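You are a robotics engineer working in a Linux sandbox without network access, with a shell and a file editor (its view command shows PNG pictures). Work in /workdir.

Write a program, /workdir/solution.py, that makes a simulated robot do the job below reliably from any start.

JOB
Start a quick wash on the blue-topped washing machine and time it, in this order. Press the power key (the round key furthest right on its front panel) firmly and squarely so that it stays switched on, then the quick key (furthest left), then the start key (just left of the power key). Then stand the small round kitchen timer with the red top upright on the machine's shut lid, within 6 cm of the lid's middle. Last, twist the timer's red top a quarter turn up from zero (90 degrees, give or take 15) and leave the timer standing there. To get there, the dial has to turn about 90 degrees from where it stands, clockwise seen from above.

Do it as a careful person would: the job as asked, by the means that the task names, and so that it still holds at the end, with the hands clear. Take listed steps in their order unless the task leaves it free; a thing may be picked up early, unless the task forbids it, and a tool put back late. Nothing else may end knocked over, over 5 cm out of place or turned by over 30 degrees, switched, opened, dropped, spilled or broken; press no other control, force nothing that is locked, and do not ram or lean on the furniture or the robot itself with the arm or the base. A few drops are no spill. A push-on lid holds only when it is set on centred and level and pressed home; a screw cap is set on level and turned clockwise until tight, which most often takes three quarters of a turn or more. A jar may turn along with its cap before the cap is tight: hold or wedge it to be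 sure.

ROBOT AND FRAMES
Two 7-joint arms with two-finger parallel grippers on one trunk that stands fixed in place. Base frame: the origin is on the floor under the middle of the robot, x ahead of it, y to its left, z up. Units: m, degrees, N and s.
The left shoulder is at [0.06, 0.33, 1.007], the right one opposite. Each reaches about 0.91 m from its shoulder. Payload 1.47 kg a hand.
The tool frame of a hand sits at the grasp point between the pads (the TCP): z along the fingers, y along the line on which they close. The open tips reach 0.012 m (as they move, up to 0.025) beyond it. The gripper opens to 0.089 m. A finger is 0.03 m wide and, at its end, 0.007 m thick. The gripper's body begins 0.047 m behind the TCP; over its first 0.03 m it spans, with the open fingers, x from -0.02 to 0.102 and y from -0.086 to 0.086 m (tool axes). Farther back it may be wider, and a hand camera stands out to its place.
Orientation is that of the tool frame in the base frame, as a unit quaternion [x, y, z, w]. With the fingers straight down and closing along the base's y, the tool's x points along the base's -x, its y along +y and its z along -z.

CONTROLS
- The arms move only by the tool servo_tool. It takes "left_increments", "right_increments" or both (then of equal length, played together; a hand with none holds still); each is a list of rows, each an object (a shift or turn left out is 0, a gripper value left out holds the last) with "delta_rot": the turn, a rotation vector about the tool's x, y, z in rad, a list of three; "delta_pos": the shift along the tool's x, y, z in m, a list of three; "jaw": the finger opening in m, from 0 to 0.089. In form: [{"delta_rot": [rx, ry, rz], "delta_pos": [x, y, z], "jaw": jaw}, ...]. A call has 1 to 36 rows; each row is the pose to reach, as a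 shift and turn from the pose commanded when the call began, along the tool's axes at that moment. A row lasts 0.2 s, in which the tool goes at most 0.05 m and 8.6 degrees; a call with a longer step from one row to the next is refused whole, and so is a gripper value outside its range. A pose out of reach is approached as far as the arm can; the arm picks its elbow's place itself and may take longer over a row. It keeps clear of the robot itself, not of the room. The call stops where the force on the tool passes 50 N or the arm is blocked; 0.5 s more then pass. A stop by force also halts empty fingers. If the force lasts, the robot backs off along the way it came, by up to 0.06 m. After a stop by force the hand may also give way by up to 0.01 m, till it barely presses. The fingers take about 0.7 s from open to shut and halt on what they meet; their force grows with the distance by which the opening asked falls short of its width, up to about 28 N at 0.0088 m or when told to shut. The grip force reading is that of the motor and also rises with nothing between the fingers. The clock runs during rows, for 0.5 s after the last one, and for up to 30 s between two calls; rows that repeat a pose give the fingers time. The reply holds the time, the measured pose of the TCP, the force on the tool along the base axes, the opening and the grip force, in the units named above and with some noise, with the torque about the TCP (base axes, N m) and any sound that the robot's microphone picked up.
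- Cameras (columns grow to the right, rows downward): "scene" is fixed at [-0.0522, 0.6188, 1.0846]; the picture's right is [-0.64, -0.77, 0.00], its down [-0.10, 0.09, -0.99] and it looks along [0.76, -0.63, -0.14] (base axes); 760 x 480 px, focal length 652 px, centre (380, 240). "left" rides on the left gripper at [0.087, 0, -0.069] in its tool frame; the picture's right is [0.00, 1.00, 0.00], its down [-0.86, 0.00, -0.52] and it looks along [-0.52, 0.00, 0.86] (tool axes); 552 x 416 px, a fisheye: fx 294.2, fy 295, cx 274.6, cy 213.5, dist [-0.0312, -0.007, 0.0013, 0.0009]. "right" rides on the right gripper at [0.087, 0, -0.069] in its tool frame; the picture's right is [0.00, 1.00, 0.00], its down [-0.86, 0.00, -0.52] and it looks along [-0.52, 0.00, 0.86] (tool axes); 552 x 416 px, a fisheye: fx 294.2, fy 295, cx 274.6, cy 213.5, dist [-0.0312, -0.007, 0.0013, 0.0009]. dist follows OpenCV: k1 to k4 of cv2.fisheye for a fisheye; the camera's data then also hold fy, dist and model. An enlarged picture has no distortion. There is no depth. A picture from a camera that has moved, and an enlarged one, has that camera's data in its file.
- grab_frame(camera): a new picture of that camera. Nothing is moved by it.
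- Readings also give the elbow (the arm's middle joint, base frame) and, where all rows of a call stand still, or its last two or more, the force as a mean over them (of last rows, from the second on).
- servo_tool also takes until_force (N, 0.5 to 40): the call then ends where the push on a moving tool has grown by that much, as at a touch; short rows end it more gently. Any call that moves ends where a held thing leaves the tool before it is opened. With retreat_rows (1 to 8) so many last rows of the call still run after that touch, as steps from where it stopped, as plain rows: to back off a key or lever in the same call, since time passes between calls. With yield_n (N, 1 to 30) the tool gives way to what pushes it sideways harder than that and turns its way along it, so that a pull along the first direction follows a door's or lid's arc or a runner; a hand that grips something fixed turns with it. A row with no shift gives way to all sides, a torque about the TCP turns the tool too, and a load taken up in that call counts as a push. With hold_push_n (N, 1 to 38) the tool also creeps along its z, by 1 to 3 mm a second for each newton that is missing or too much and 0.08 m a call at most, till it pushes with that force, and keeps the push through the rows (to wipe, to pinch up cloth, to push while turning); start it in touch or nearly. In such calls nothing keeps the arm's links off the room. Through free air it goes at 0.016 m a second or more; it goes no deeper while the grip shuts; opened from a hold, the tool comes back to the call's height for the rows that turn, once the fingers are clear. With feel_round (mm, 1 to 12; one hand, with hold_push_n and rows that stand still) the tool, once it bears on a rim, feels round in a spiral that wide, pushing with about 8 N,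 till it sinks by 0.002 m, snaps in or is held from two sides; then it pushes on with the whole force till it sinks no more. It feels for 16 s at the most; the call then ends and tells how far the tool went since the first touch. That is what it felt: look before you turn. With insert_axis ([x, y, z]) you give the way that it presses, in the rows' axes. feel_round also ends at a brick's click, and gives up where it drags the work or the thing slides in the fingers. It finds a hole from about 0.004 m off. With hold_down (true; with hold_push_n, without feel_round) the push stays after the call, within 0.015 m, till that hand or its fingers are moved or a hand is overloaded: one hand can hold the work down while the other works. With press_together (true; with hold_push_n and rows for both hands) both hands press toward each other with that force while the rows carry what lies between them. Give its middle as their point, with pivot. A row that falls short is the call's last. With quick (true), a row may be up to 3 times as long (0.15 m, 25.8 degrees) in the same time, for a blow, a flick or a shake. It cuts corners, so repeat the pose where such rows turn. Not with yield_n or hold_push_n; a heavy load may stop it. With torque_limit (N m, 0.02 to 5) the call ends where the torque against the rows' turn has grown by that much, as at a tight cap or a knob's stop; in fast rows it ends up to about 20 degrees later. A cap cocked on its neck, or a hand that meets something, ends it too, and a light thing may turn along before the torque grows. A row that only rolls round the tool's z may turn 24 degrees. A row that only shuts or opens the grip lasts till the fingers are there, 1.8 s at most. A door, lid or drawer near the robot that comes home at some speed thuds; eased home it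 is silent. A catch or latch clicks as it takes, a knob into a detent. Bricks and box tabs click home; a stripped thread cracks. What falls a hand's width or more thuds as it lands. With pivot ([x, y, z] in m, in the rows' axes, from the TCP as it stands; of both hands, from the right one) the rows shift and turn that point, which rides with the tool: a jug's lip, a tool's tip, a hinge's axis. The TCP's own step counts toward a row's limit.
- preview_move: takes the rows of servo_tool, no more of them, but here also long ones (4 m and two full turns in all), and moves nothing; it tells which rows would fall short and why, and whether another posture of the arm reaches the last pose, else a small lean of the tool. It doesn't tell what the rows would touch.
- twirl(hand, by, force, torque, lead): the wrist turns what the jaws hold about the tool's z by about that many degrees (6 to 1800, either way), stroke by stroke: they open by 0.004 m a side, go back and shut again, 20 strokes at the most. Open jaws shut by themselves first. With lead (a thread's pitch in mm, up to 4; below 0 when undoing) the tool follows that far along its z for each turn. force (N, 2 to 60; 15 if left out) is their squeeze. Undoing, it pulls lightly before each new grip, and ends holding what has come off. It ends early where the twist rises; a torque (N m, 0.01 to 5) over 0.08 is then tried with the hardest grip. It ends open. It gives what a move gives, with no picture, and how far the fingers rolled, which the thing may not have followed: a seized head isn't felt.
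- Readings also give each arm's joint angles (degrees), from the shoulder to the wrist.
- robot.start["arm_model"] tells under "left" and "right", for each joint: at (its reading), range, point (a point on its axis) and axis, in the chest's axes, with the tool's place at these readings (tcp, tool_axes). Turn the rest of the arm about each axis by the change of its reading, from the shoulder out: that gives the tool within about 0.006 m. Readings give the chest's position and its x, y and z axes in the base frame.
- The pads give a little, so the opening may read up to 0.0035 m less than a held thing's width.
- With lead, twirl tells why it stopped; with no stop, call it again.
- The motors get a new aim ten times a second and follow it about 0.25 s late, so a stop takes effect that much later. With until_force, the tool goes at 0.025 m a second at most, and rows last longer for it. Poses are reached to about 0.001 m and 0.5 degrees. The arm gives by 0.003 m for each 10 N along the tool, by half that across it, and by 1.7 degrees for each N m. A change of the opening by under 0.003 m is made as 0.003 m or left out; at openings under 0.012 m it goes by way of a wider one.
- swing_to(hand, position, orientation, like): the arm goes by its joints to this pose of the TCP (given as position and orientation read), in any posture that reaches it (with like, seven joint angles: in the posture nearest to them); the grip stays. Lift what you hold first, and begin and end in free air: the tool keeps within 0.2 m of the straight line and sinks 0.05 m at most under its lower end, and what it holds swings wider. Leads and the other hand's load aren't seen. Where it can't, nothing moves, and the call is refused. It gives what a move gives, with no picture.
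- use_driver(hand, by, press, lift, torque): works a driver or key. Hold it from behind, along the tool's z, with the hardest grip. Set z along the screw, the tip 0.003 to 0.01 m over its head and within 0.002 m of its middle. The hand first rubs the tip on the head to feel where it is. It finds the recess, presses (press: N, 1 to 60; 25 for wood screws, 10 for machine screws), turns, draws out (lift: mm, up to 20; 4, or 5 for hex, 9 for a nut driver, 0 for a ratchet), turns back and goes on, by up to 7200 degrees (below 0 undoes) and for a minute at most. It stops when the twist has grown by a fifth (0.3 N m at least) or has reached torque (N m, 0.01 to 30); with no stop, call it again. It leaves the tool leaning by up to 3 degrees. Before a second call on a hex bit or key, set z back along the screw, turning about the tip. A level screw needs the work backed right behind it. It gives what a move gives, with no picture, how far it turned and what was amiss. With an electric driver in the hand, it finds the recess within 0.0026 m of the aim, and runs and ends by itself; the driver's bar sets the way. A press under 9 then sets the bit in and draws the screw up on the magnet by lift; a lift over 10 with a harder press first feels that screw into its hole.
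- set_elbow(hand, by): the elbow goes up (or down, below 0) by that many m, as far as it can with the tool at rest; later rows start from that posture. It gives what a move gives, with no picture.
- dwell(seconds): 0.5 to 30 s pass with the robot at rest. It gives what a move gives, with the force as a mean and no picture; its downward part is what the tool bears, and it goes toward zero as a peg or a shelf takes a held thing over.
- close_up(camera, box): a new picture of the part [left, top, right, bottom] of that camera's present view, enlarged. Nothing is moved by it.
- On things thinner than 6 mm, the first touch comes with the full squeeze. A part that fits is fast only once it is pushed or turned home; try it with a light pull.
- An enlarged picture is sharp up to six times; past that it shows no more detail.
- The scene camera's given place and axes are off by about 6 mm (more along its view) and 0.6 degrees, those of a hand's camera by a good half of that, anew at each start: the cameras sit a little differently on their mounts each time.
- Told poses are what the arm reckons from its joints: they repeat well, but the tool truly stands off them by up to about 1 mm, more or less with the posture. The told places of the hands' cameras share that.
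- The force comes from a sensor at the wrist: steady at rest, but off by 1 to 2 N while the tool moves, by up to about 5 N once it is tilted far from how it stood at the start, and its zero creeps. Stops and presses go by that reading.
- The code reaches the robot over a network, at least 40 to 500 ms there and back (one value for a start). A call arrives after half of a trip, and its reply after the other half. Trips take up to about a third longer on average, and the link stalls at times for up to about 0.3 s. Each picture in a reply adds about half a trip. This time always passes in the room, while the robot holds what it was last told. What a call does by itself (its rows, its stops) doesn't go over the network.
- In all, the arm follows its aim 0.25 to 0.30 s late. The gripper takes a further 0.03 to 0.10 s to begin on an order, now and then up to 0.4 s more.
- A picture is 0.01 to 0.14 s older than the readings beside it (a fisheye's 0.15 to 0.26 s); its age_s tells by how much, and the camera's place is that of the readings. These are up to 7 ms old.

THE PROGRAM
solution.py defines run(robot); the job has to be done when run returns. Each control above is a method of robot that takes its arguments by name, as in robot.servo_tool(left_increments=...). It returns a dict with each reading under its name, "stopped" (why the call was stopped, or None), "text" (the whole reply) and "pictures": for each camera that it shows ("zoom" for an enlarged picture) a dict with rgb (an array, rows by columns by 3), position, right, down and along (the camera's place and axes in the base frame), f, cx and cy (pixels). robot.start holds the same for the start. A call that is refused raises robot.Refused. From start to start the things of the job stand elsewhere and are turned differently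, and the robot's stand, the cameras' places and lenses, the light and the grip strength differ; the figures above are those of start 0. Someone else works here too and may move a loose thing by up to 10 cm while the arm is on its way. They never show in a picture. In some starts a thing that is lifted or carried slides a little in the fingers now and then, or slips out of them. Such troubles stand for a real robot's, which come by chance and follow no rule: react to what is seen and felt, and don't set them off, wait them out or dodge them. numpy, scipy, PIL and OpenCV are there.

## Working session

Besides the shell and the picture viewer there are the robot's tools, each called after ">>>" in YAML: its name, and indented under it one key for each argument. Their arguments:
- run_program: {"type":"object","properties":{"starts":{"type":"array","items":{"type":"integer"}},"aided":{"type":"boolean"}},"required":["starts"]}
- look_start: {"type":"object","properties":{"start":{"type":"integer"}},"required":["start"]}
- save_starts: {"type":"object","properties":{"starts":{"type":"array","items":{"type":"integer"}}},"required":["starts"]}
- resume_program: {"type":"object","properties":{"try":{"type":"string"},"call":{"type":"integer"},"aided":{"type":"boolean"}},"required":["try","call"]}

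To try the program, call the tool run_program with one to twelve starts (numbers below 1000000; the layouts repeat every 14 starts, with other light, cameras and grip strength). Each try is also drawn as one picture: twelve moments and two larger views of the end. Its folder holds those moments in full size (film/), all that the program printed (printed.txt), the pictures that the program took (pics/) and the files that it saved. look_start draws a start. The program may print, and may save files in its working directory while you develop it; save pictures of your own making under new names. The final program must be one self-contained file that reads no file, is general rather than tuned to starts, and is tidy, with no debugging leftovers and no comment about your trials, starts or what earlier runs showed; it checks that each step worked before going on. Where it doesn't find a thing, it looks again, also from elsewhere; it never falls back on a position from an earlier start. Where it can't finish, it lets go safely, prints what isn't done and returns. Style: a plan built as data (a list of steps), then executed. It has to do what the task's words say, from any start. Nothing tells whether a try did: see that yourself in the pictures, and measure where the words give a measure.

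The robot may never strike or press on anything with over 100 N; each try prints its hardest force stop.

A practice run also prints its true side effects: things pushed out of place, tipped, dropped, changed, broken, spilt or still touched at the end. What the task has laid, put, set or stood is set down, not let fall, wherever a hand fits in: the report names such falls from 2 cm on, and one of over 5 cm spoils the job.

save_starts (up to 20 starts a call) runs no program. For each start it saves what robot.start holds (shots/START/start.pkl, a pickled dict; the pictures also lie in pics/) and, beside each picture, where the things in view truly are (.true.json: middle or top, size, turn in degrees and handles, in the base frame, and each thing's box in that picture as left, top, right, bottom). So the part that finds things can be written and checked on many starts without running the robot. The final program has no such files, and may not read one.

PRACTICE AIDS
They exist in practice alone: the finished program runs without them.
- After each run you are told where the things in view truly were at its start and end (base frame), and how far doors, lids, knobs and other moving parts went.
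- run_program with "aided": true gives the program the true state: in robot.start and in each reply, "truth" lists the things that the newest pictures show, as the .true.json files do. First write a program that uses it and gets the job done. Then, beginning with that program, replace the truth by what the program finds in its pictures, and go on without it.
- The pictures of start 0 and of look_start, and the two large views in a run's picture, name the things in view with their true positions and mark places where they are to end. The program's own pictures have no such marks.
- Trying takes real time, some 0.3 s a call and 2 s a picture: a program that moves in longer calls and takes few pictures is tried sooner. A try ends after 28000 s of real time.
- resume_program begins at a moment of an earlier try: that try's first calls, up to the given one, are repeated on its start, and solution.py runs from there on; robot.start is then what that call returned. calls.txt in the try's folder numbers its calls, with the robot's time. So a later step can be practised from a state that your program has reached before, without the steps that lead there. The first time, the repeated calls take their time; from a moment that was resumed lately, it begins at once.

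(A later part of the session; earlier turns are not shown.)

>>> run_program:
  starts: [0,1,3]
  aided: true

```text
start 0: the program ran to its end; ended at 187 s after 144 calls; force stops 0; side effects: none; picture: runs/010_start0/film.png
truly, at the start (base frame, m): washer power key middle [0.542, -0.251, 0.865], slid to -0.0 (shut 0.0, open 0.002); washer quick key middle [0.503, 0.047, 0.865], slid to -0.0 (shut 0.0, open 0.002); washer start key middle [0.531, -0.166, 0.865], slid to -0.0 (shut 0.0, open 0.002); kitchen timer middle [0.725, 0.269, 0.87], turned -175.0 degrees; washing machine middle [0.727, -0.075, 0.446], turned -83.0 degrees; dial middle [0.725, 0.269, 0.901], turned to 0.0 degrees (shut 0.0, open 355.0)
truly, at the end (base frame, m): washer power key middle [0.542, -0.251, 0.865], slid to -0.0 (shut 0.0, open 0.002); washer quick key middle [0.503, 0.047, 0.865], slid to -0.0 (shut 0.0, open 0.002); washer start key middle [0.531, -0.166, 0.865], slid to -0.0 (shut 0.0, open 0.002); kitchen timer middle [0.728, -0.071, 0.897], turned 19.0 degrees; washing machine middle [0.727, -0.075, 0.446], turned -83.0 degrees; dial middle [0.728, -0.071, 0.928], turned to 87.8 degrees (shut 0.0, open 355.0); fried fish piece middle [0.695, 0.398, 0.884], turned -90.0 degrees; leftovers bowl middle [0.717, 0.398, 0.885], turned -87.0 degrees; fried fish piece middle [0.718, 0.398, 0.873], turned -91.0 degrees; fried fish piece middle [0.737, 0.398, 0.885], turned -92.0 degrees
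truly, parts that move: washer power key slides from 0 (shut) to 2 (open) mm: -0 at the start, -0 to -0 on the way, -0 at the end; washer quick key slides from 0 (shut) to 2 (open) mm: -0 at the start, -0 to -0 on the way, -0 at the end; washer start key slides from 0 (shut) to 2 (open) mm: -0 at the start, -0 to -0 on the way, -0 at the end; dial turns from 0 (shut) to 355 (open) degrees: 0 at the start, 0 to 89.3 on the way, 87.8 at the end; washer lid turns from 0 (shut) to 92 (open) degrees: -0 at the start, -0 to -0 on the way, -0 at the end; gas regulator tap turns from 0 (shut) to 90 (open) degrees: 90 at the start, 90 to 90 on the way, 90 at the end; washer drum turns from 0 (shut) to 360 (open) degrees: 1108.6 at the start, 1108.6 to 1108.6 on the way, 1108.6 at the end
, -18, 37, 5, 86, 47] 
  #123 t154.7 r n18  [('until_', 4)] at[0.728, -0.0721, 0.9408] F[0.2, -0.3, 0.1] T0.01 w0.0848/0.1 q[33, 50, -18, 52, 5, 71, 46] 
 sight_timer -> S([0.7268, -0.0715, 0.8787],0.29) TRUE [0.729, -0.076, 0.88] ptr 290.0 tilt 0 dial 0.0 err [-2.2  4.5 -1.3]
 straddle_timer(,([0.725, -0.075, 0.941],-25.473,12.000)) -> True 
  #126 t156.9 r n1 0.0  at[0.7281, -0.072, 0.9412] F[-0.1, 0.5, 0.4] T0.0 w0.0612/27.6 q[33, 50, -18, 52, 5, 72, 46] 
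  #127 t158.0 r n1 0.085  at[0.7281, -0.072, 0.9411] F[0.0, -0.2, 0.2] T0.01 w0.0844/0.0 q[33, 50, -18, 52, 5, 72, 46] 
  #128 t161.7 r n15   at[0.7284, -0.0716, 0.9411] F[0.2, -0.1, 0.0] T0.0 w0.0844/0.1 q[15, 49, 6, 52, 4, 71, -50] 
  #129 t163.5 r n1 0.0  at[0.7284, -0.0718, 0.941] F[-0.5, -0.5, -0.2] T0.0 w0.0616/27.8 q[15, 49, 6, 53, 4, 71, -50] 
  #130 t165.8 r n8  [('hold_p', 23)] at[0.7288, -0.0716, 0.9407] F[-7.5, -3.3, 22.2] T-0.03 w0.0616/27.5 q[15, 48, 7, 54, 5, 69, -50] 
  #131 t173.1 r n33  [('hold_p', 23)] at[0.7313, -0.0715, 0.9367] F[-4.5, -3.1, 23.0] T0.08 w0.0612/27.7 q[33, 50, -18, 53, 4, 70, 46] 
  #132 t174.2 r n2   at[0.7301, -0.0719, 0.9369] F[1.4, -0.2, 2.9] T-0.01 w0.0612/27.1 q[32, 50, -17, 53, 4, 70, 46] 
  #133 t175.2 r n1 0.085  at[0.7289, -0.072, 0.9326] F[0.1, -0.3, -0.1] T0.01 w0.0844/0.1 q[32, 50, -17, 52, 4, 71, 46] 
  #134 t176.7 r n4   at[0.7164, -0.0664, 0.9946] F[0.1, 0.0, 0.0] T0.0 w0.0844/0.1 q[32, 48, -17, 46, 4, 79, 47] 
 twist_dial(,92.978) -> 92.906 
  #136 t179.3 r n9   at[0.7454, -0.2084, 0.9958] F[0.1, 0.0, 0.0] T0.0 w0.0844/0.1 q[10, 22, -1, 97, 16, 27, -24] 
 sight_timer -> S([0.7242, -0.0695, 0.8784],0.17) TRUE [0.728, -0.071, 0.88] ptr 289.0 tilt 0 dial 88.6 err [-3.8  1.5 -1.6]
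 pointer_bearing(S([0.7242, -0.0695, 0.8784],0.17)) -> 289.000 
 numeral_bearing(S([0.7242, -0.0695, 0.8784],0.17)) -> 20.859 
 read_dial -> (289.000,268.141) TRUE [0.728, -0.071, 0.88] ptr 289.0 tilt 0 dial 88.6
  #140 t182.0 r n7   at[0.6483, -0.0992, 0.9948] F[0.1, -0.2, -0.1] T0.02 w0.0844/0.2 q[26, 10, -4, 115, 1, 20, -1] 
  #141 t182.9 r n1 0.085  at[0.6484, -0.0993, 0.9947] F[0.1, -0.1, 0.0] T0.01 w0.0844/0.1 q[26, 10, -4, 115, 1, 20, -1] 
 sight_timer -> S([0.7236, -0.0696, 0.8776],0.37) TRUE [0.728, -0.071, 0.88] ptr 289.0 tilt 0 dial 88.2 err [-4.4  1.4 -2.4]
the dial stands at 88 degrees
done: wind the timer a quarter turn
  #144 t186.9 r n14   at[0.3805, -0.3307, 1.1466] F[-0.2, 0.2, 0.2] T0.0 w0.0844/0.0 q[18, -29, -12, 113, -6, 95, 6] 
done: take the hands clear

start 1: the program ran to its end; ended at 179 s after 132 calls; force stops 0; side effects: none; picture: runs/010_start1/film.png
truly, at the start (base frame, m): washer power key middle [0.242, -0.525, 0.865], slid to -0.0 (shut 0.0, open 0.002); washer quick key middle [0.425, -0.287, 0.865], slid to -0.0 (shut 0.0, open 0.002); washer start key middle [0.294, -0.458, 0.865], slid to -0.0 (shut 0.0, open 0.002); kitchen timer middle [0.824, -0.365, 0.87], turned -97.0 degrees; washing machine middle [0.497, -0.532, 0.446], turned -128.0 degrees; dial middle [0.824, -0.365, 0.901], turned to 0.0 degrees (shut 0.0, open 355.0)
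truly, at the end (base frame, m): washer power key middle [0.242, -0.525, 0.865], slid to -0.0 (shut 0.0, open 0.002); washer quick key middle [0.425, -0.287, 0.865], slid to -0.0 (shut 0.0, open 0.002); washer start key middle [0.294, -0.458, 0.865], slid to -0.0 (shut 0.0, open 0.002); kitchen timer middle [0.503, -0.529, 0.897], turned -124.0 degrees; washing machine middle [0.497, -0.532, 0.446], turned -128.0 degrees; dial middle [0.503, -0.529, 0.928], turned to 89.4 degrees (shut 0.0, open 355.0); washer lid middle [0.515, -0.546, 0.873], turned to -0.0 degrees (shut 0.0, open 92.0)
truly, parts that move: washer power key slides from 0 (shut) to 2 (open) mm: -0 at the start, -0 to -0 on the way, -0 at the end; washer quick key slides from 0 (shut) to 2 (open) mm: -0 at the start, -0 to -0 on the way, -0 at the end; washer start key slides from 0 (shut) to 2 (open) mm: -0 at the start, -0 to -0 on the way, -0 at the end; dial turns from 0 (shut) to 355 (open) degrees: 0 at the start, 0 to 90.9 on the way, 89.4 at the end; washer lid turns from 0 (shut) to 92 (open) degrees: -0 at the start, -0 to -0 on the way, -0 at the end; washer drum turns from 0 (shut) to 360 (open) degrees: 1094.2 at the start, 1094.2 to 1094.2 on the way, 1094.2 at the end
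8/0.0 q[-35, 1, 10, 107, 0, 72, 4] 
  #111 t153.8 r n18  [('until_', 4)] at[0.5024, -0.5298, 0.9377] F[0.3, 0.2, -0.2] T0.01 w0.0848/0.1 q[-34, 5, 10, 116, -1, 59, 5] 
 sight_timer -> S([0.5029, -0.5295, 0.8806],0.43) TRUE [0.503, -0.531, 0.88] ptr 148.0 tilt 0 dial 85.2 err [-0.1  1.5  0.6]
 straddle_timer(,([0.504, -0.53, 0.938],-28.227,0.000)) -> True 
  #114 t156.5 r n1 0.0  at[0.5024, -0.53, 0.9382] F[0.5, 0.4, -0.3] T0.01 w0.062/28.1 q[-34, 5, 10, 116, -1, 59, 5] 
  #115 t157.8 r n1 0.085  at[0.5027, -0.5299, 0.9384] F[0.4, 0.3, -0.2] T0.0 w0.0848/0.2 q[-34, 5, 10, 116, -1, 59, 5] 
  #116 t159.4 r n4   at[0.5027, -0.5299, 0.9383] F[0.1, 0.2, -0.3] T0.0 w0.0848/0.1 q[-34, 5, 10, 116, -1, 59, -3] 
  #117 t161.3 r n1 0.0  at[0.5027, -0.5299, 0.9384] F[0.1, 0.2, -0.1] T0.0 w0.0617/27.4 q[-34, 5, 10, 116, -1, 59, -3] 
  #118 t163.7 r n8  [('hold_p', 23)] at[0.5044, -0.5306, 0.938] F[-5.6, 2.5, 22.0] T-0.07 w0.0617/28.0 q[-34, 5, 10, 116, -1, 58, -3] 
  #119 t165.3 r n4  [('hold_p', 23)] at[0.5055, -0.5304, 0.9377] F[-4.2, 2.5, 23.2] T0.12 w0.0617/27.8 q[-34, 5, 10, 116, -1, 58, 4] 
  #120 t166.4 r n2   at[0.5028, -0.53, 0.94] F[0.2, 0.2, -2.5] T0.0 w0.0617/27.8 q[-34, 5, 9, 116, -1, 60, 5] 
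  #121 t167.6 r n1 0.085  at[0.503, -0.53, 0.9403] F[0.3, 0.2, -0.7] T-0.01 w0.0848/0.2 q[-34, 5, 9, 116, -1, 60, 5] 
  #122 t169.2 r n4   at[0.5033, -0.5298, 0.9954] F[0.6, 0.2, -0.2] T-0.01 w0.0848/0.1 q[-33, 2, 9, 110, 0, 68, 4] 
 twist_dial(,7.846) -> 7.758 
  #124 t171.7 r n7   at[0.3502, -0.4613, 0.9948] F[0.2, 0.5, -0.5] T-0.06 w0.0848/0.0 q[-28, -62, 4, 171, 7, 36, -5] 
 sight_timer -> S([0.5044, -0.5284, 0.8793],0.21) TRUE [0.503, -0.529, 0.88] ptr 146.0 tilt 0 dial 90.1 err [ 1.4  0.6 -0.7]
 pointer_bearing(S([0.5044, -0.5284, 0.8793],0.21)) -> 146.000 
 numeral_bearing(S([0.5044, -0.5284, 0.8793],0.21)) -> -3.840 
 read_dial -> (146.000,149.840) TRUE [0.503, -0.529, 0.88] ptr 146.0 tilt 0 dial 90.1
  #128 t174.6 r n5   at[0.4301, -0.4955, 0.9951] F[0.6, 0.4, -0.3] T-0.05 w0.0848/0.1 q[-28, -36, 4, 159, 7, 22, -5] 
  #129 t175.6 r n1 0.085  at[0.43, -0.4955, 0.995] F[0.6, 0.4, -0.4] T-0.06 w0.0848/0.0 q[-28, -36, 4, 159, 7, 22, -5] 
 sight_timer -> S([0.5034, -0.5278, 0.8805],0.35) TRUE [0.503, -0.529, 0.88] ptr 146.0 tilt 0 dial 89.7 err [0.4 1.2 0.5]
the dial stands at 90 degrees
done: wind the timer a quarter turn
  #132 t179.1 r n9   at[0.3811, -0.3295, 1.1474] F[0.5, 0.3, -0.4] T0.0 w0.0848/0.1 q[-18, -29, 12, 113, 6, 95, -7] 
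done: take the hands clear

start 3: the program ran to its end; ended at 258 s after 174 calls; force stops 0; side effects: none; picture: runs/010_start3/film.png
truly, at the start (base frame, m): washer power key middle [0.592, -0.251, 0.865], slid to -0.0 (shut 0.0, open 0.002); washer quick key middle [0.553, 0.047, 0.865], slid to -0.0 (shut 0.0, open 0.002); washer start key middle [0.581, -0.166, 0.865], slid to -0.0 (shut 0.0, open 0.002); kitchen timer middle [0.842, 0.244, 0.87], turned 56.0 degrees; washing machine middle [0.777, -0.075, 0.446], turned -83.0 degrees; dial middle [0.842, 0.244, 0.901], turned to 0.0 degrees (shut 0.0, open 355.0)
truly, at the end (base frame, m): washer power key middle [0.592, -0.251, 0.865], slid to -0.0 (shut 0.0, open 0.002); washer quick key middle [0.553, 0.047, 0.865], slid to -0.0 (shut 0.0, open 0.002); washer start key middle [0.581, -0.166, 0.865], slid to -0.0 (shut 0.0, open 0.002); kitchen timer middle [0.775, -0.078, 0.897], turned -93.0 degrees; washing machine middle [0.777, -0.075, 0.446], turned -83.0 degrees; dial middle [0.775, -0.078, 0.928], turned to 86.6 degrees (shut 0.0, open 355.0)
truly, parts that move: washer power key slides from 0 (shut) to 2 (open) mm: -0 at the start, -0 to -0 on the way, -0 at the end; washer quick key slides from 0 (shut) to 2 (open) mm: -0 at the start, -0 to -0 on the way, -0 at the end; washer start key slides from 0 (shut) to 2 (open) mm: -0 at the start, -0 to -0 on the way, -0 at the end; dial turns from 0 (shut) to 355 (open) degrees: 0 at the start, 0 to 88.2 on the way, 86.6 at the end; washer lid turns from 0 (shut) to 92 (open) degrees: -0 at the start, -0 to -0 on the way, -0 at the end; gas regulator tap turns from 0 (shut) to 90 (open) degrees: 90 at the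 start, 90 to 90 on the way, 90 at the end; washer drum turns from 0 (shut) to 360 (open) degrees: 1193.7 at the start, 1193.7 to 1193.7 on the way, 1193.7 at the end
64, 40] 
  #153 t224.4 r n18  [('until_', 4)] at[0.7707, -0.0806, 0.9423] F[-0.3, -0.4, 0.6] T0.02 w0.0847/0.1 q[22, 48, 1, 58, -15, 57, 40] 
 sight_timer -> S([0.7709, -0.081, 0.8786],0.44) TRUE [0.777, -0.081, 0.88] ptr 180.0 tilt 0 dial 31.6 err [-6.1  0.  -1.4]
 straddle_timer(,([0.772, -0.083, 0.942],-10.991,22.000)) -> True 
  #156 t227.5 r n1 0.0  at[0.7706, -0.0804, 0.9422] F[-0.1, -0.3, 0.6] T0.04 w0.0622/27.4 q[22, 48, 1, 58, -16, 57, 40] 
  #157 t228.8 r n1 0.085  at[0.7706, -0.0804, 0.9423] F[-0.2, -0.7, 0.5] T0.04 w0.0847/0.2 q[22, 48, 1, 58, -16, 57, 40] 
  #158 t231.7 r n10   at[0.7704, -0.0807, 0.9419] F[-0.4, -0.1, 0.3] T-0.01 w0.0847/0.1 q[3, 50, 25, 58, -8, 56, -29] 
  #159 t233.7 r n1 0.0  at[0.7708, -0.0807, 0.9429] F[-0.6, -0.8, 2.5] T0.01 w0.0611/27.7 q[3, 50, 24, 58, -8, 56, -29] 
  #160 t236.2 r n8  [('hold_p', 23)] at[0.7709, -0.0806, 0.9424] F[-7.3, -3.3, 22.2] T0.02 w0.0611/27.7 q[2, 49, 25, 61, -8, 53, -30] 
  #161 t241.3 r n21  [('hold_p', 23)] at[0.7722, -0.0756, 0.9378] F[-2.5, 2.2, 22.7] T0.13 w0.0611/28.4 q[24, 47, -2, 60, -15, 53, 40] 
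  #162 t242.6 r n2   at[0.7714, -0.0774, 0.938] F[-0.6, 2.5, 7.2] T0.08 w0.0611/27.9 q[23, 48, -1, 59, -14, 55, 40] 
  #163 t244.2 r n1 0.085  at[0.7712, -0.0777, 0.9379] F[-0.6, -0.5, 0.5] T0.04 w0.0844/0.1 q[23, 47, -1, 59, -14, 55, 40] 
  #164 t245.9 r n4   at[0.748, -0.0753, 0.988] F[-0.4, -0.5, 0.3] T0.03 w0.0844/0.0 q[25, 41, -2, 61, -14, 60, 40] 
 twist_dial(,60.171) -> 59.581 
  #166 t248.5 r n7   at[0.6132, -0.1359, 0.9951] F[-0.4, -0.4, 0.3] T0.01 w0.0844/0.2 q[13, 2, 7, 125, 0, 18, 1] 
 sight_timer -> S([0.7701, -0.0806, 0.8751],0.22) TRUE [0.775, -0.078, 0.88] ptr 177.0 tilt 0 dial 87.4 err [-4.9 -2.6 -4.9]
 pointer_bearing(S([0.7701, -0.0806, 0.8751],0.22)) -> 177.000 
 numeral_bearing(S([0.7701, -0.0806, 0.8751],0.22)) -> 29.910 
 read_dial -> (177.000,147.090) TRUE [0.775, -0.078, 0.88] ptr 177.0 tilt 0 dial 87.4
  #170 t251.8 r n5   at[0.6933, -0.1076, 0.9949] F[-0.6, -0.4, 0.4] T0.01 w0.0844/0.1 q[13, 17, 6, 105, -4, 22, 3] 
  #171 t252.9 r n1 0.085  at[0.6932, -0.1077, 0.9949] F[-0.5, -0.4, 0.5] T0.01 w0.0844/0.1 q[13, 17, 6, 105, -4, 22, 3] 
 sight_timer -> S([0.7689, -0.0811, 0.8772],0.40) TRUE [0.775, -0.078, 0.88] ptr 177.0 tilt 0 dial 87.0 err [-6.1 -3.1 -2.8]
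the dial stands at 87 degrees
done: wind the timer a quarter turn
  #174 t257.7 r n14   at[0.3792, -0.3283, 1.1484] F[-0.5, -0.2, 0.3] T0.02 w0.0844/0.1 q[5, -28, -3, 113, -2, 95, 2] 
done: take the hands clear
```

```bash
cd /workdir; grep -n "locate_key\|depth_error" runs/010_start*/printed.txt | cut -c1-150; sed -n '/done: press the start/,$p' runs/010_start3/printed.txt | cut -c1-230 | head -120
```

```text
runs/010_start0/printed.txt:9: depth_error(pic,(0.732,-0.083,6.750)) -> -0.006 
runs/010_start0/printed.txt:12: locate_key -> [0.538, -0.244, 0.867] [[-3.9, 6.7, 0.0]]
runs/010_start0/printed.txt:24: locate_key -> [0.501, 0.049, 0.867] [[-1.8, 1.8, 0.0]]
runs/010_start0/printed.txt:36: locate_key -> [0.528, -0.16, 0.867] [[-2.7, 5.5, 0.0]]
runs/010_start0/printed.txt:48: depth_error(pic,(0.725,-0.072,7.250)) -> -0.004 
runs/010_start1/printed.txt:11: depth_error(pic,(0.497,-0.534,-37.875)) -> -0.006 
runs/010_start1/printed.txt:14: locate_key -> [0.245, -0.523, 0.867] [[2.7, 1.8, 0.0]]
runs/010_start1/printed.txt:26: locate_key -> [0.425, -0.287, 0.867] [[-0.1, -0.3, 0.0]]
runs/010_start1/printed.txt:38: locate_key -> [0.297, -0.456, 0.867] [[3.3, 1.9, 0.0]]
runs/010_start3/printed.txt:9: depth_error(pic,(0.779,-0.071,8.250)) -> -0.002 
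runs/010_start3/printed.txt:12: locate_key -> [0.586, -0.25, 0.867] [[-6.2, 0.9, 0.0]]
runs/010_start3/printed.txt:24: locate_key -> [0.547, 0.044, 0.867] [[-5.8, -2.7, 0.0]]
runs/010_start3/printed.txt:36: locate_key -> [0.575, -0.165, 0.867] [[-5.7, 0.5, 0.0]]
runs/010_start3/printed.txt:48: depth_error(pic,(0.771,-0.076,7.250)) -> -0.000 
done: press the start key
  #43 t72.1 r n11   at[0.3807, -0.3303, 1.1472] F[-0.2, -0.2, 0.2] T0.0 w0.0/22.7 q[6, -28, -4, 114, -2, 94, 2] 
  #45 t76.5 l n16   at[0.5395, -0.1064, 1.015] F[0.1, -0.5, -0.3] T-0.02 w0.0888/0.1 q[31, 41, 22, 52, -14, 89, 56] 
 depth_error(pic,(0.771,-0.076,7.250)) -> -0.000 
  #48 t81.8 l n15   at[0.7636, 0.2587, 0.995] F[0.1, -0.5, 0.2] T0.02 w0.0888/0.0 q[-8, 25, 16, 95, -12, 26, 8] 
  #49 t83.4 l n1 0.085  at[0.7635, 0.2587, 0.995] F[-0.1, -0.6, 0.1] T0.03 w0.0847/0.0 q[-8, 25, 16, 95, -12, 26, 8] 
 sight_timer -> S([0.8413, 0.2385, 0.8536],0.23) TRUE [0.842, 0.244, 0.853] ptr 326.0 tilt 0 dial 0.0 err [-0.7 -5.5  0.6]
 find_rims(pic,[0.841, 0.238, 0.854],(0.771,-0.076,7.250)) -> (([0.765, 0.392, 0.916],0.068)) 
 plan_carry(,()) -> (([0.841, 0.238, 0.896],-26.681,35.000),([0.776, -0.076, 0.922],-29.548,35.000)) 
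  #56 t87.9 l n5   at[0.8004, 0.2599, 0.9615] F[-0.1, -0.2, 0.1] T0.01 w0.0847/0.1 q[-21, 38, 31, 84, -7, 30, -22] 
 sight_timer -> S([0.8396, 0.2394, 0.855],0.17) TRUE [0.842, 0.244, 0.853] ptr 326.0 tilt 0 dial 0.0 err [-2.4 -4.6  2. ]
  #59 t90.4 l n3   at[0.7987, 0.2596, 0.9622] F[-0.2, -0.4, 0.1] T0.03 w0.0847/0.2 q[-21, 38, 31, 84, -7, 30, -22] 
  #60 t94.7 l n17  [('until_', 4)] at[0.8386, 0.2398, 0.8972] F[-0.1, -0.3, 0.4] T0.02 w0.0847/0.1 q[-13, 51, 27, 71, -10, 29, -21] 
 sight_timer -> S([0.8398, 0.2395, 0.8526],0.32) TRUE [0.842, 0.244, 0.853] ptr 326.0 tilt 0 dial 0.0 err [-2.2 -4.5 -0.4]
 straddle_timer(,([0.841, 0.238, 0.896],-26.681,35.000)) -> True 
  #63 t97.7 l n1 0.0  at[0.8388, 0.2397, 0.898] F[0.2, -0.4, 2.8] T0.02 w0.0611/27.8 q[-13, 51, 27, 71, -10, 30, -21] 
  #64 t99.7 l n6   at[0.8384, 0.239, 0.9369] F[0.0, -0.4, -1.7] T0.02 w0.0611/28.4 q[-13, 49, 28, 69, -9, 34, -21] 
  #65 t104.4 l n19   at[0.7774, -0.076, 0.9377] F[-0.3, -0.3, -1.6] T0.02 w0.0611/27.9 q[22, 56, 15, 53, -17, 37, 8] 
  #66 t107.2 l n33  [('until_', 3)] at[0.7774, -0.076, 0.9252] F[0.4, -0.5, 0.3] T-0.01 w0.0611/27.7 q[22, 57, 14, 54, -18, 36, 8] ["stopped in row 10 (left hand): the force on the tool changed by as much as was asked; the command
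  #67 t108.6 l n1 0.085  at[0.7774, -0.076, 0.9252] F[0.1, -0.2, 0.2] T0.0 w0.0847/0.1 q[22, 57, 14, 54, -18, 36, 8] 
  #68 t110.5 l n5   at[0.7345, -0.0524, 0.995] F[-0.1, -0.4, 0.1] T0.03 w0.0847/0.1 q[19, 40, 16, 72, -17, 35, 9] 
  #69 t115.0 l n18   at[0.3815, 0.3312, 1.1479] F[-0.2, -0.1, 0.1] T0.0 w0.0847/0.0 q[-1, -28, 1, 113, 0, 94, -1] 
  #71 t119.2 r n15   at[0.6995, -0.1027, 0.9954] F[-0.3, -0.4, 0.5] T0.01 w0.0/22.2 q[15, 19, 5, 103, -4, 24, 3] 
  #72 t120.9 r n1 0.085  at[0.6993, -0.1026, 0.9952] F[-0.4, -0.4, 0.4] T0.01 w0.0847/0.1 q[15, 19, 5, 103, -4, 24, 3] 
 sight_timer -> S([0.7721, -0.079, 0.8773],0.38) TRUE [0.778, -0.076, 0.88] ptr 322.0 tilt 0 dial 0.0 err [-5.9 -3.  -2.7]
done: stand the timer on the lid
  #76 t124.1 r n5   at[0.615, -0.1349, 0.9944] F[-0.2, -0.4, 0.3] T0.01 w0.0847/0.1 q[13, 2, 6, 125, 0, 18, 0] 
 sight_timer -> S([0.7734, -0.0785, 0.8749],0.22) TRUE [0.778, -0.076, 0.88] ptr 322.0 tilt 0 dial 0.0 err [-4.6 -2.5 -5.1]
 pointer_bearing(S([0.7734, -0.0785, 0.8749],0.22)) -> None 
  #80 t128.1 r n8   at[0.6992, 0.0392, 0.9953] F[-0.6, -0.5, 0.5] T0.0 w0.0847/0.0 q[28, 31, 5, 84, -17, 32, 23] 
 sight_timer -> S([0.7728, -0.0796, 0.8758],0.29) TRUE [0.778, -0.076, 0.88] ptr 322.0 tilt 0 dial 0.0 err [-5.2 -3.6 -4.2]
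 pointer_bearing(S([0.7728, -0.0796, 0.8758],0.29)) -> None 
  #84 t132.4 r n10   at[0.7873, -0.2189, 0.9954] F[-0.5, -0.4, 0.3] T0.0 w0.0847/0.1 q[-4, 31, 14, 86, 1, 30, -14] 
 sight_timer -> S([0.7726, -0.0792, 0.8778],0.18) TRUE [0.778, -0.076, 0.88] ptr 322.0 tilt 0 dial 0.0 err [-5.4 -3.2 -2.2]
 pointer_bearing(S([0.7726, -0.0792, 0.8778],0.18)) -> 322.000 
 numeral_bearing(S([0.7726, -0.0792, 0.8778],0.18)) -> 21.891 
 read_dial -> (322.000,300.109) TRUE [0.778, -0.076, 0.88] ptr 322.0 tilt 0 dial 0.0
  #87 preview: right hand would fall short: row 2, 3, 4, 5, 6, 7 (row 2: the arm is stretched; short by 0.061 m and 24.0 degrees; no clear posture reaches the last pose from here; it do
  #88 preview: right hand would fall short: row 2, 3, 4, 5, 6, 7 (row 2: the arm is stretched; short by 0.03 m and 9.0 degrees; no clear posture reaches the last pose from here; it does
 plan_stroke(,90.000,0.017) -> (([0.773, -0.079, 0.92],64.389,22.000),([0.773, -0.079, 0.92],-25.611,22.000)) 
  #90 t137.3 r n9   at[0.76, -0.1054, 0.994] F[-0.2, -0.4, 0.2] T0.0 w0.0847/0.1 q[1, 49, 26, 50, -3, 68, -48] 
 sight_timer -> S([0.7754, -0.0822, 0.8809],0.13) TRUE [0.778, -0.076, 0.88] ptr 322.0 tilt 0 dial 0.0 err [-2.6 -6.2  0.9]
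  #93 t139.8 r n3   at[0.7623, -0.1099, 0.995] F[-0.4, -0.2, 0.3] T-0.01 w0.0847/0.1 q[1, 50, 26, 47, -3, 71, -48] 
  #94 t144.2 r n18  [('until_', 4)] at[0.7759, -0.0818, 0.9204] F[-0.4, -0.5, 0.4] T-0.01 w0.0847/0.0 q[4, 57, 24, 47, -4, 63, -48] 
 sight_timer -> S([0.7759, -0.0819, 0.8786],0.36) TRUE [0.778, -0.076, 0.88] ptr 322.0 tilt 0 dial 0.0 err [-2.1 -5.9 -1.4]
 straddle_timer(,([0.773, -0.079, 0.92],64.389,22.000)) -> True 
  #97 t147.4 r n1 0.0  at[0.7758, -0.082, 0.9207] F[-0.1, -0.2, 0.3] T-0.01 w0.0614/27.4 q[4, 57, 24, 48, -4, 63, -48] 
  #98 t151.3 r n15   at[0.7756, -0.0811, 0.9206] F[-0.3, -0.5, 0.4] T0.02 w0.0614/28.0 q[28, 55, -9, 48, -10, 63, 52] 
  #99 t152.8 r n1 0.085  at[0.7756, -0.081, 0.9206] F[-0.2, -0.5, 0.4] T0.02 w0.0851/0.0 q[28, 55, -9, 48, -10, 63, 52] 
  #100 t154.6 r n5   at[0.7488, -0.0691, 0.9951] F[-0.4, -0.2, 0.2] T0.02 w0.0851/0.1 q[30, 49, -9, 47, -10, 71, 52] 
 turn_timer(,90.000) -> None 
  #102 t157.7 r n9   at[0.6992, -0.1087, 0.9948] F[-0.4, -0.2, 0.4] T0.01 w0.0851/0.0 q[14, 18, 5, 104, -4, 22, 3] 
  #103 t158.7 r n1 0.085  at[0.6993, -0.1087, 0.9949] F[-0.5, -0.2, 0.4] T0.0 w0.0851/0.1 q[14, 18, 5, 104, -4, 22, 3] 
 sight_timer -> S([0.775, -0.0866, 0.8773],0.39) TRUE [0.781, -0.084, 0.88] ptr 232.0 tilt 0 dial 0.0 err [-6.  -2.6 -2.7]
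  #107 t162.3 r n6   at[0.6854, -0.2177, 0.995] F[-0.5, -0.3, 0.3] T0.0 w0.0851/0.0 q[1, 11, 9, 113, 10, 22, -18] 
 sight_timer -> S([0.7757, -0.0858, 0.8756],0.22) TRUE [0.781, -0.084, 0.88] ptr 232.0 tilt 0 dial 0.0 err [-5.3 -1.8 -4.4]
 pointer_bearing(S([0.7757, -0.0858, 0.8756],0.22)) -> 232.000 
 numeral_bearing(S([0.7757, -0.0858, 0.8756],0.22)) -> -7.544 
 read_dial -> (232.000,239.544) TRUE [0.781, -0.084, 0.88] ptr 232.0 tilt 0 dial 0.0
  #110 preview: right hand would fall short: row 2, 3, 4, 5, 6, 7 (row 2: the arm is stretched; short by 0.053 m and 19.0 degrees; no clear posture reaches the last pose from here)
  #111 preview: right hand would fall short: row 2, 3, 4, 5, 6, 7 (row 2: the arm is stretched; short by 0.027 m and 9.0 degrees; no clear posture reaches the last pose from here; it doe
 plan_stroke(,93.456,0.039) -> (([0.776, -0.086, 0.942],65.566,22.000),([0.776, -0.086, 0.942],-27.890,22.000)) 
  #113 t167.1 r n9   at[0.749, -0.0724, 1.0165] F[-0.3, -0.4, 0.7] T0.03 w0.0851/0.1 q[28, 52, -6, 37, -13, 78, 54] 
 sight_timer -> S([0.7748, -0.0821, 0.8817],0.22) TRUE [0.781, -0.084, 0.88] ptr 232.0 tilt 0 dial 0.0 err [-6.2  1.9  1.7]
  #116 t169.6 r n3   at[0.7479, -0.0675, 1.0161] F[-0.1, -0.3, 0.3] T0.02 w0.0851/0.1 q[29, 53, -7, 35, -13, 79, 54] 
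  #117 t173.9 r n17  [('until_', 4)] at[0.7754, -0.0818, 0.9422] F[-0.2, -0.6, 0.4] T0.03 w0.0851/0.1 q[27, 56, -6, 42, -13, 68, 55] 
 sight_timer -> S([0.7749, -0.0821, 0.8786],0.27) TRUE [0.781, -0.084, 0.88] ptr 232.0 tilt 0 dial 0.0 err [-6.1  1.9 -1.4]
 straddle_timer(,([0.776, -0.086, 0.942],-27.890,22.000)) -> True 
  #120 t176.9 r n1 0.0  at[0.7752, -0.0817, 0.9422] F[-0.6, -0.8, 0.6] T0.04 w0.0611/27.8 q[27, 56, -6, 42, -12, 68, 55] 
  #121 t178.2 r n1 0.085  at[0.7752, -0.0817, 0.9422] F[-0.4, -0.6, 0.5] T0.04 w0.0844/0.1 q[27, 56, -6, 42, -12, 68, 55] 
  #122 t182.1 r n15   at[0.7756, -0.0819, 0.9419] F[-0.4, -0.4, 0.4] T-0.01 w0.0844/0.0 q[4, 58, 26, 42, -5, 68, -48] 
  #123 t184.2 r n1 0.0  at[0.7756, -0.082, 0.9428] F[0.4, 0.0, 3.0] T0.0 w0.0614/27.5 q[4, 58, 26, 42, -5, 68, -48] 
  #124 t186.7 r n8  [('hold_p', 23)] at[0.7759, -0.082, 0.9416] F[-7.6, -2.6, 22.2] T-0.05 w0.0614/28.1 q[3, 56, 26, 46, -5, 65, -49] 
  #125 t194.2 r n33  [('hold_p', 23)] at[0.7783, -0.0811, 0.9081] F[-1.2, -1.3, 18.9] T0.21 w0.0611/27.7 q[29, 56, -10, 49, -11, 61, 55] 
  #126 t195.5 r n2   at[0.7777, -0.0812, 0.9079] F[2.1, 0.7, 6.3] T0.02 w0.0611/27.2 q[28, 56, -10, 48, -11, 62, 56] 
  #127 t197.2 r n1 0.085  at[0.7776, -0.0813, 0.9077] F[-0.2, -0.4, 0.6] T0.03 w0.0847/0.0 q[28, 56, -10, 48, -11, 62, 56] 
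  #128 t199.0 r n5   at[0.7437, -0.0644, 0.9896] F[-0.5, -0.3, 0.0] T0.03 w0.0847/0.2 q[31, 48, -10, 48, -11, 71, 55] 
 twist_dial(,93.456) -> 93.213 
  #130 t202.0 r n9   at[0.6858, -0.2133, 0.9952] F[-0.3, -0.3, 0.5] T0.0 w0.0847/0.2 q[4, 11, 6, 113, 11, 21, -18] 
 sight_timer -> S([0.7719, -0.0831, 0.8759],0.21) TRUE [0.777, -0.081, 0.88] ptr 180.0 tilt 0 dial 33.9 err [-5.1 -2.1 -4.1]
 pointer_bearing(S([0.7719, -0.0831, 0.8759],0.21)) -> None 
  #134 t205.3 r n5   at[0.6139, -0.1376, 0.995] F[-0.3, -0.5, 0.4] T0.02 w0.0847/0.0 q[12, 2, 7, 125, -2, 18, 1] 
 sight_timer -> S([0.7724, -0.0835, 0.875],0.21) TRUE [0.777, -0.081, 0.88] ptr 180.0 tilt 0 dial 33.6 err [-4.6 -2.5 -5. ]
 pointer_bearing(S([0.7724, -0.0835, 0.875],0.21)) -> 180.000 
 numeral_bearing(S([0.7724, -0.0835, 0.875],0.21)) -> 26.315 
 read_dial -> (180.000,153.685) TRUE [0.777, -0.081, 0.88] ptr 180.0 tilt 0 dial 33.6
  #138 t208.6 r n5   at[0.6956, -0.1104, 0.9947] F[-0.7, -0.3, 0.4] T0.0 w0.0847/0.0 q[13, 18, 6, 105, -4, 23, 3] 
  #139 t209.7 r n1 0.085  at[0.6956, -0.1103, 0.9944] F[-0.6, -0.2, 0.2] T0.0 w0.0847/0.0 q[13, 18, 6, 105, -4, 23, 3] 
 sight_timer -> S([0.7712, -0.0839, 0.877],0.39) TRUE [0.777, -0.081, 0.88] ptr 180.0 tilt 0 dial 33.1 err [-5.8 -2.9 -3. ]
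  #143 t213.1 r n5   at[0.6135, -0.1386, 0.995] F[-0.3, -0.1, 0.5] T0.0 w0.0847/0.1 q[11, 2, 8, 125, 0, 18, 0] 
 sight_timer -> S([0.7725, -0.0834, 0.8751],0.22) TRUE [0.777, -0.081, 0.88] ptr 180.0 tilt 0 dial 32.8 err [-4.5 -2.4 -4.9]
 pointer_bearing(S([0.7725, -0.0834, 0.8751],0.22)) -> 180.000 
 numeral_bearing(S([0.7725, -0.0834, 0.8751],0.22)) -> 27.171 
 read_dial -> (180.000,152.829) TRUE [0.777, -0.081, 0.88] ptr 180.0 tilt 0 dial 32.8
  #146 preview: right hand would fall short: row 2, 3, 4, 5, 6 (row 2: the arm is stretched; short by 0.047 m and 12.0 degrees; no clear posture reaches the last pose from here)
  #147 preview: right hand would fall short: row 1, 2, 3, 4, 5 (row 1: the arm is stretched; short by 0.015 m and 3.0 degrees; no clear posture reaches the last pose from here; it does w
 plan_stroke(,60.171,0.039) -> (([0.772, -0.083, 0.942],49.180,22.000),([0.772, -0.083, 0.942],-10.991,22.000)) 
  #149 t217.5 r n7   at[0.7427, -0.0772, 1.0162] F[-0.4, -0.7, 0.6] T0.03 w0.0847/0.1 q[23, 40, 2, 59, -16, 64, 40] 
 sight_timer -> S([0.7705, -0.0808, 0.8822],0.26) TRUE [0.777, -0.081, 0.88] ptr 180.0 tilt 0 dial 32.3 err [-6.5  0.2  2.2]
  #152 t219.9 r n3   at[0.7411, -0.0755, 1.0171] F[-0.2, -0.7, 0.5] T0.04 w0.0847/0.1 q[23, 40, 2, 59, -15, 64, 40] 
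  #153 t224.4 r n18  [('until_', 4)] at[0.7707, -0.0806, 0.9423] F[-0.3, -0.4, 0.6] T0.02 w0.0847/0.1 q[22, 48, 1, 58, -15, 57, 40] 
 sight_timer -> S([0.7709, -0.081, 0.8786],0.44) TRUE [0.777, -0.081, 0.88] ptr 180.0 tilt 0 dial 31.6 err [-6.1  0.  -1.4]
 straddle_timer(,([0.772, -0.083, 0.942],-10.991,22.000)) -> True 
  #156 t227.5 r n1 0.0  at[0.7706, -0.0804, 0.9422] F[-0.1, -0.3, 0.6] T0.04 w0.0622/27.4 q[22, 48, 1, 58, -16, 57, 40] 
  #157 t228.8 r n1 0.085  at[0.7706, -0.0804, 0.9423] F[-0.2, -0.7, 0.5] T0.04 w0.0847/0.2 q[22, 48, 1, 58, -16, 57, 40] 
  #158 t231.7 r n10   at[0.7704, -0.0807, 0.9419] F[-0.4, -0.1, 0.3] T-0.01 w0.0847/0.1 q[3, 50, 25, 58, -8, 56, -29] 
  #159 t233.7 r n1 0.0  at[0.7708, -0.0807, 0.9429] F[-0.6, -0.8, 2.5] T0.01 w0.0611/27.7 q[3, 50, 24, 58, -8, 56, -29] 
  #160 t236.2 r n8  [('hold_p', 23)] at[0.7709, -0.0806, 0.9424] F[-7.3, -3.3, 22.2] T0.02 w0.0611/27.7 q[2, 49, 25, 61, -8, 53, -30] 
  #161 t241.3 r n21  [('hold_p', 23)] at[0.7722, -0.0756, 0.9378] F[-2.5, 2.2, 22.7] T0.13 w0.0611/28.4 q[24, 47, -2, 60, -15, 53, 40] 
  #162 t242.6 r n2   at[0.7714, -0.0774, 0.938] F[-0.6, 2.5, 7.2] T0.08 w0.0611/27.9 q[23, 48, -1, 59, -14, 55, 40] 
  #163 t244.2 r n1 0.085  at[0.7712, -0.0777, 0.9379] F[-0.6, -0.5, 0.5] T0.04 w0.0844/0.1 q[23, 47, -1, 59, -14, 55, 40] 
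  #164 t245.9 r n4   at[0.748, -0.0753, 0.988] F[-0.4, -0.5, 0.3] T0.03 w0.0844/0.0 q[25, 41, -2, 61, -14, 60, 40] 
 twist_dial(,60.171) -> 59.581 
  #166 t248.5 r n7   at[0.6132, -0.1359, 0.9951] F[-0.4, -0.4, 0.3] T0.01 w0.0844/0.2 q[13, 2, 7, 125, 0, 18, 1] 
 sight_timer -> S([0.7701, -0.0806, 0.8751],0.22) TRUE [0.775, -0.078, 0.88] ptr 177.0 tilt 0 dial 87.4 err [-4.9 -2.6 -4.9]
 pointer_bearing(S([0.7701, -0.0806, 0.8751],0.22)) -> 177.000 
 numeral_bearing(S([0.7701, -0.0806, 0.8751],0.22)) -> 29.910 
 read_dial -> (177.000,147.090) TRUE [0.775, -0.078, 0.88] ptr 177.0 tilt 0 dial 87.4
  #170 t251.8 r n5   at[0.6933, -0.1076, 0.9949] F[-0.6, -0.4, 0.4] T0.01 w0.0844/0.1 q[13, 17, 6, 105, -4, 22, 3] 
  #171 t252.9 r n1 0.085  at[0.6932, -0.1077, 0.9949] F[-0.5, -0.4, 0.5] T0.01 w0.0844/0.1 q[13, 17, 6, 105, -4, 22, 3] 
```

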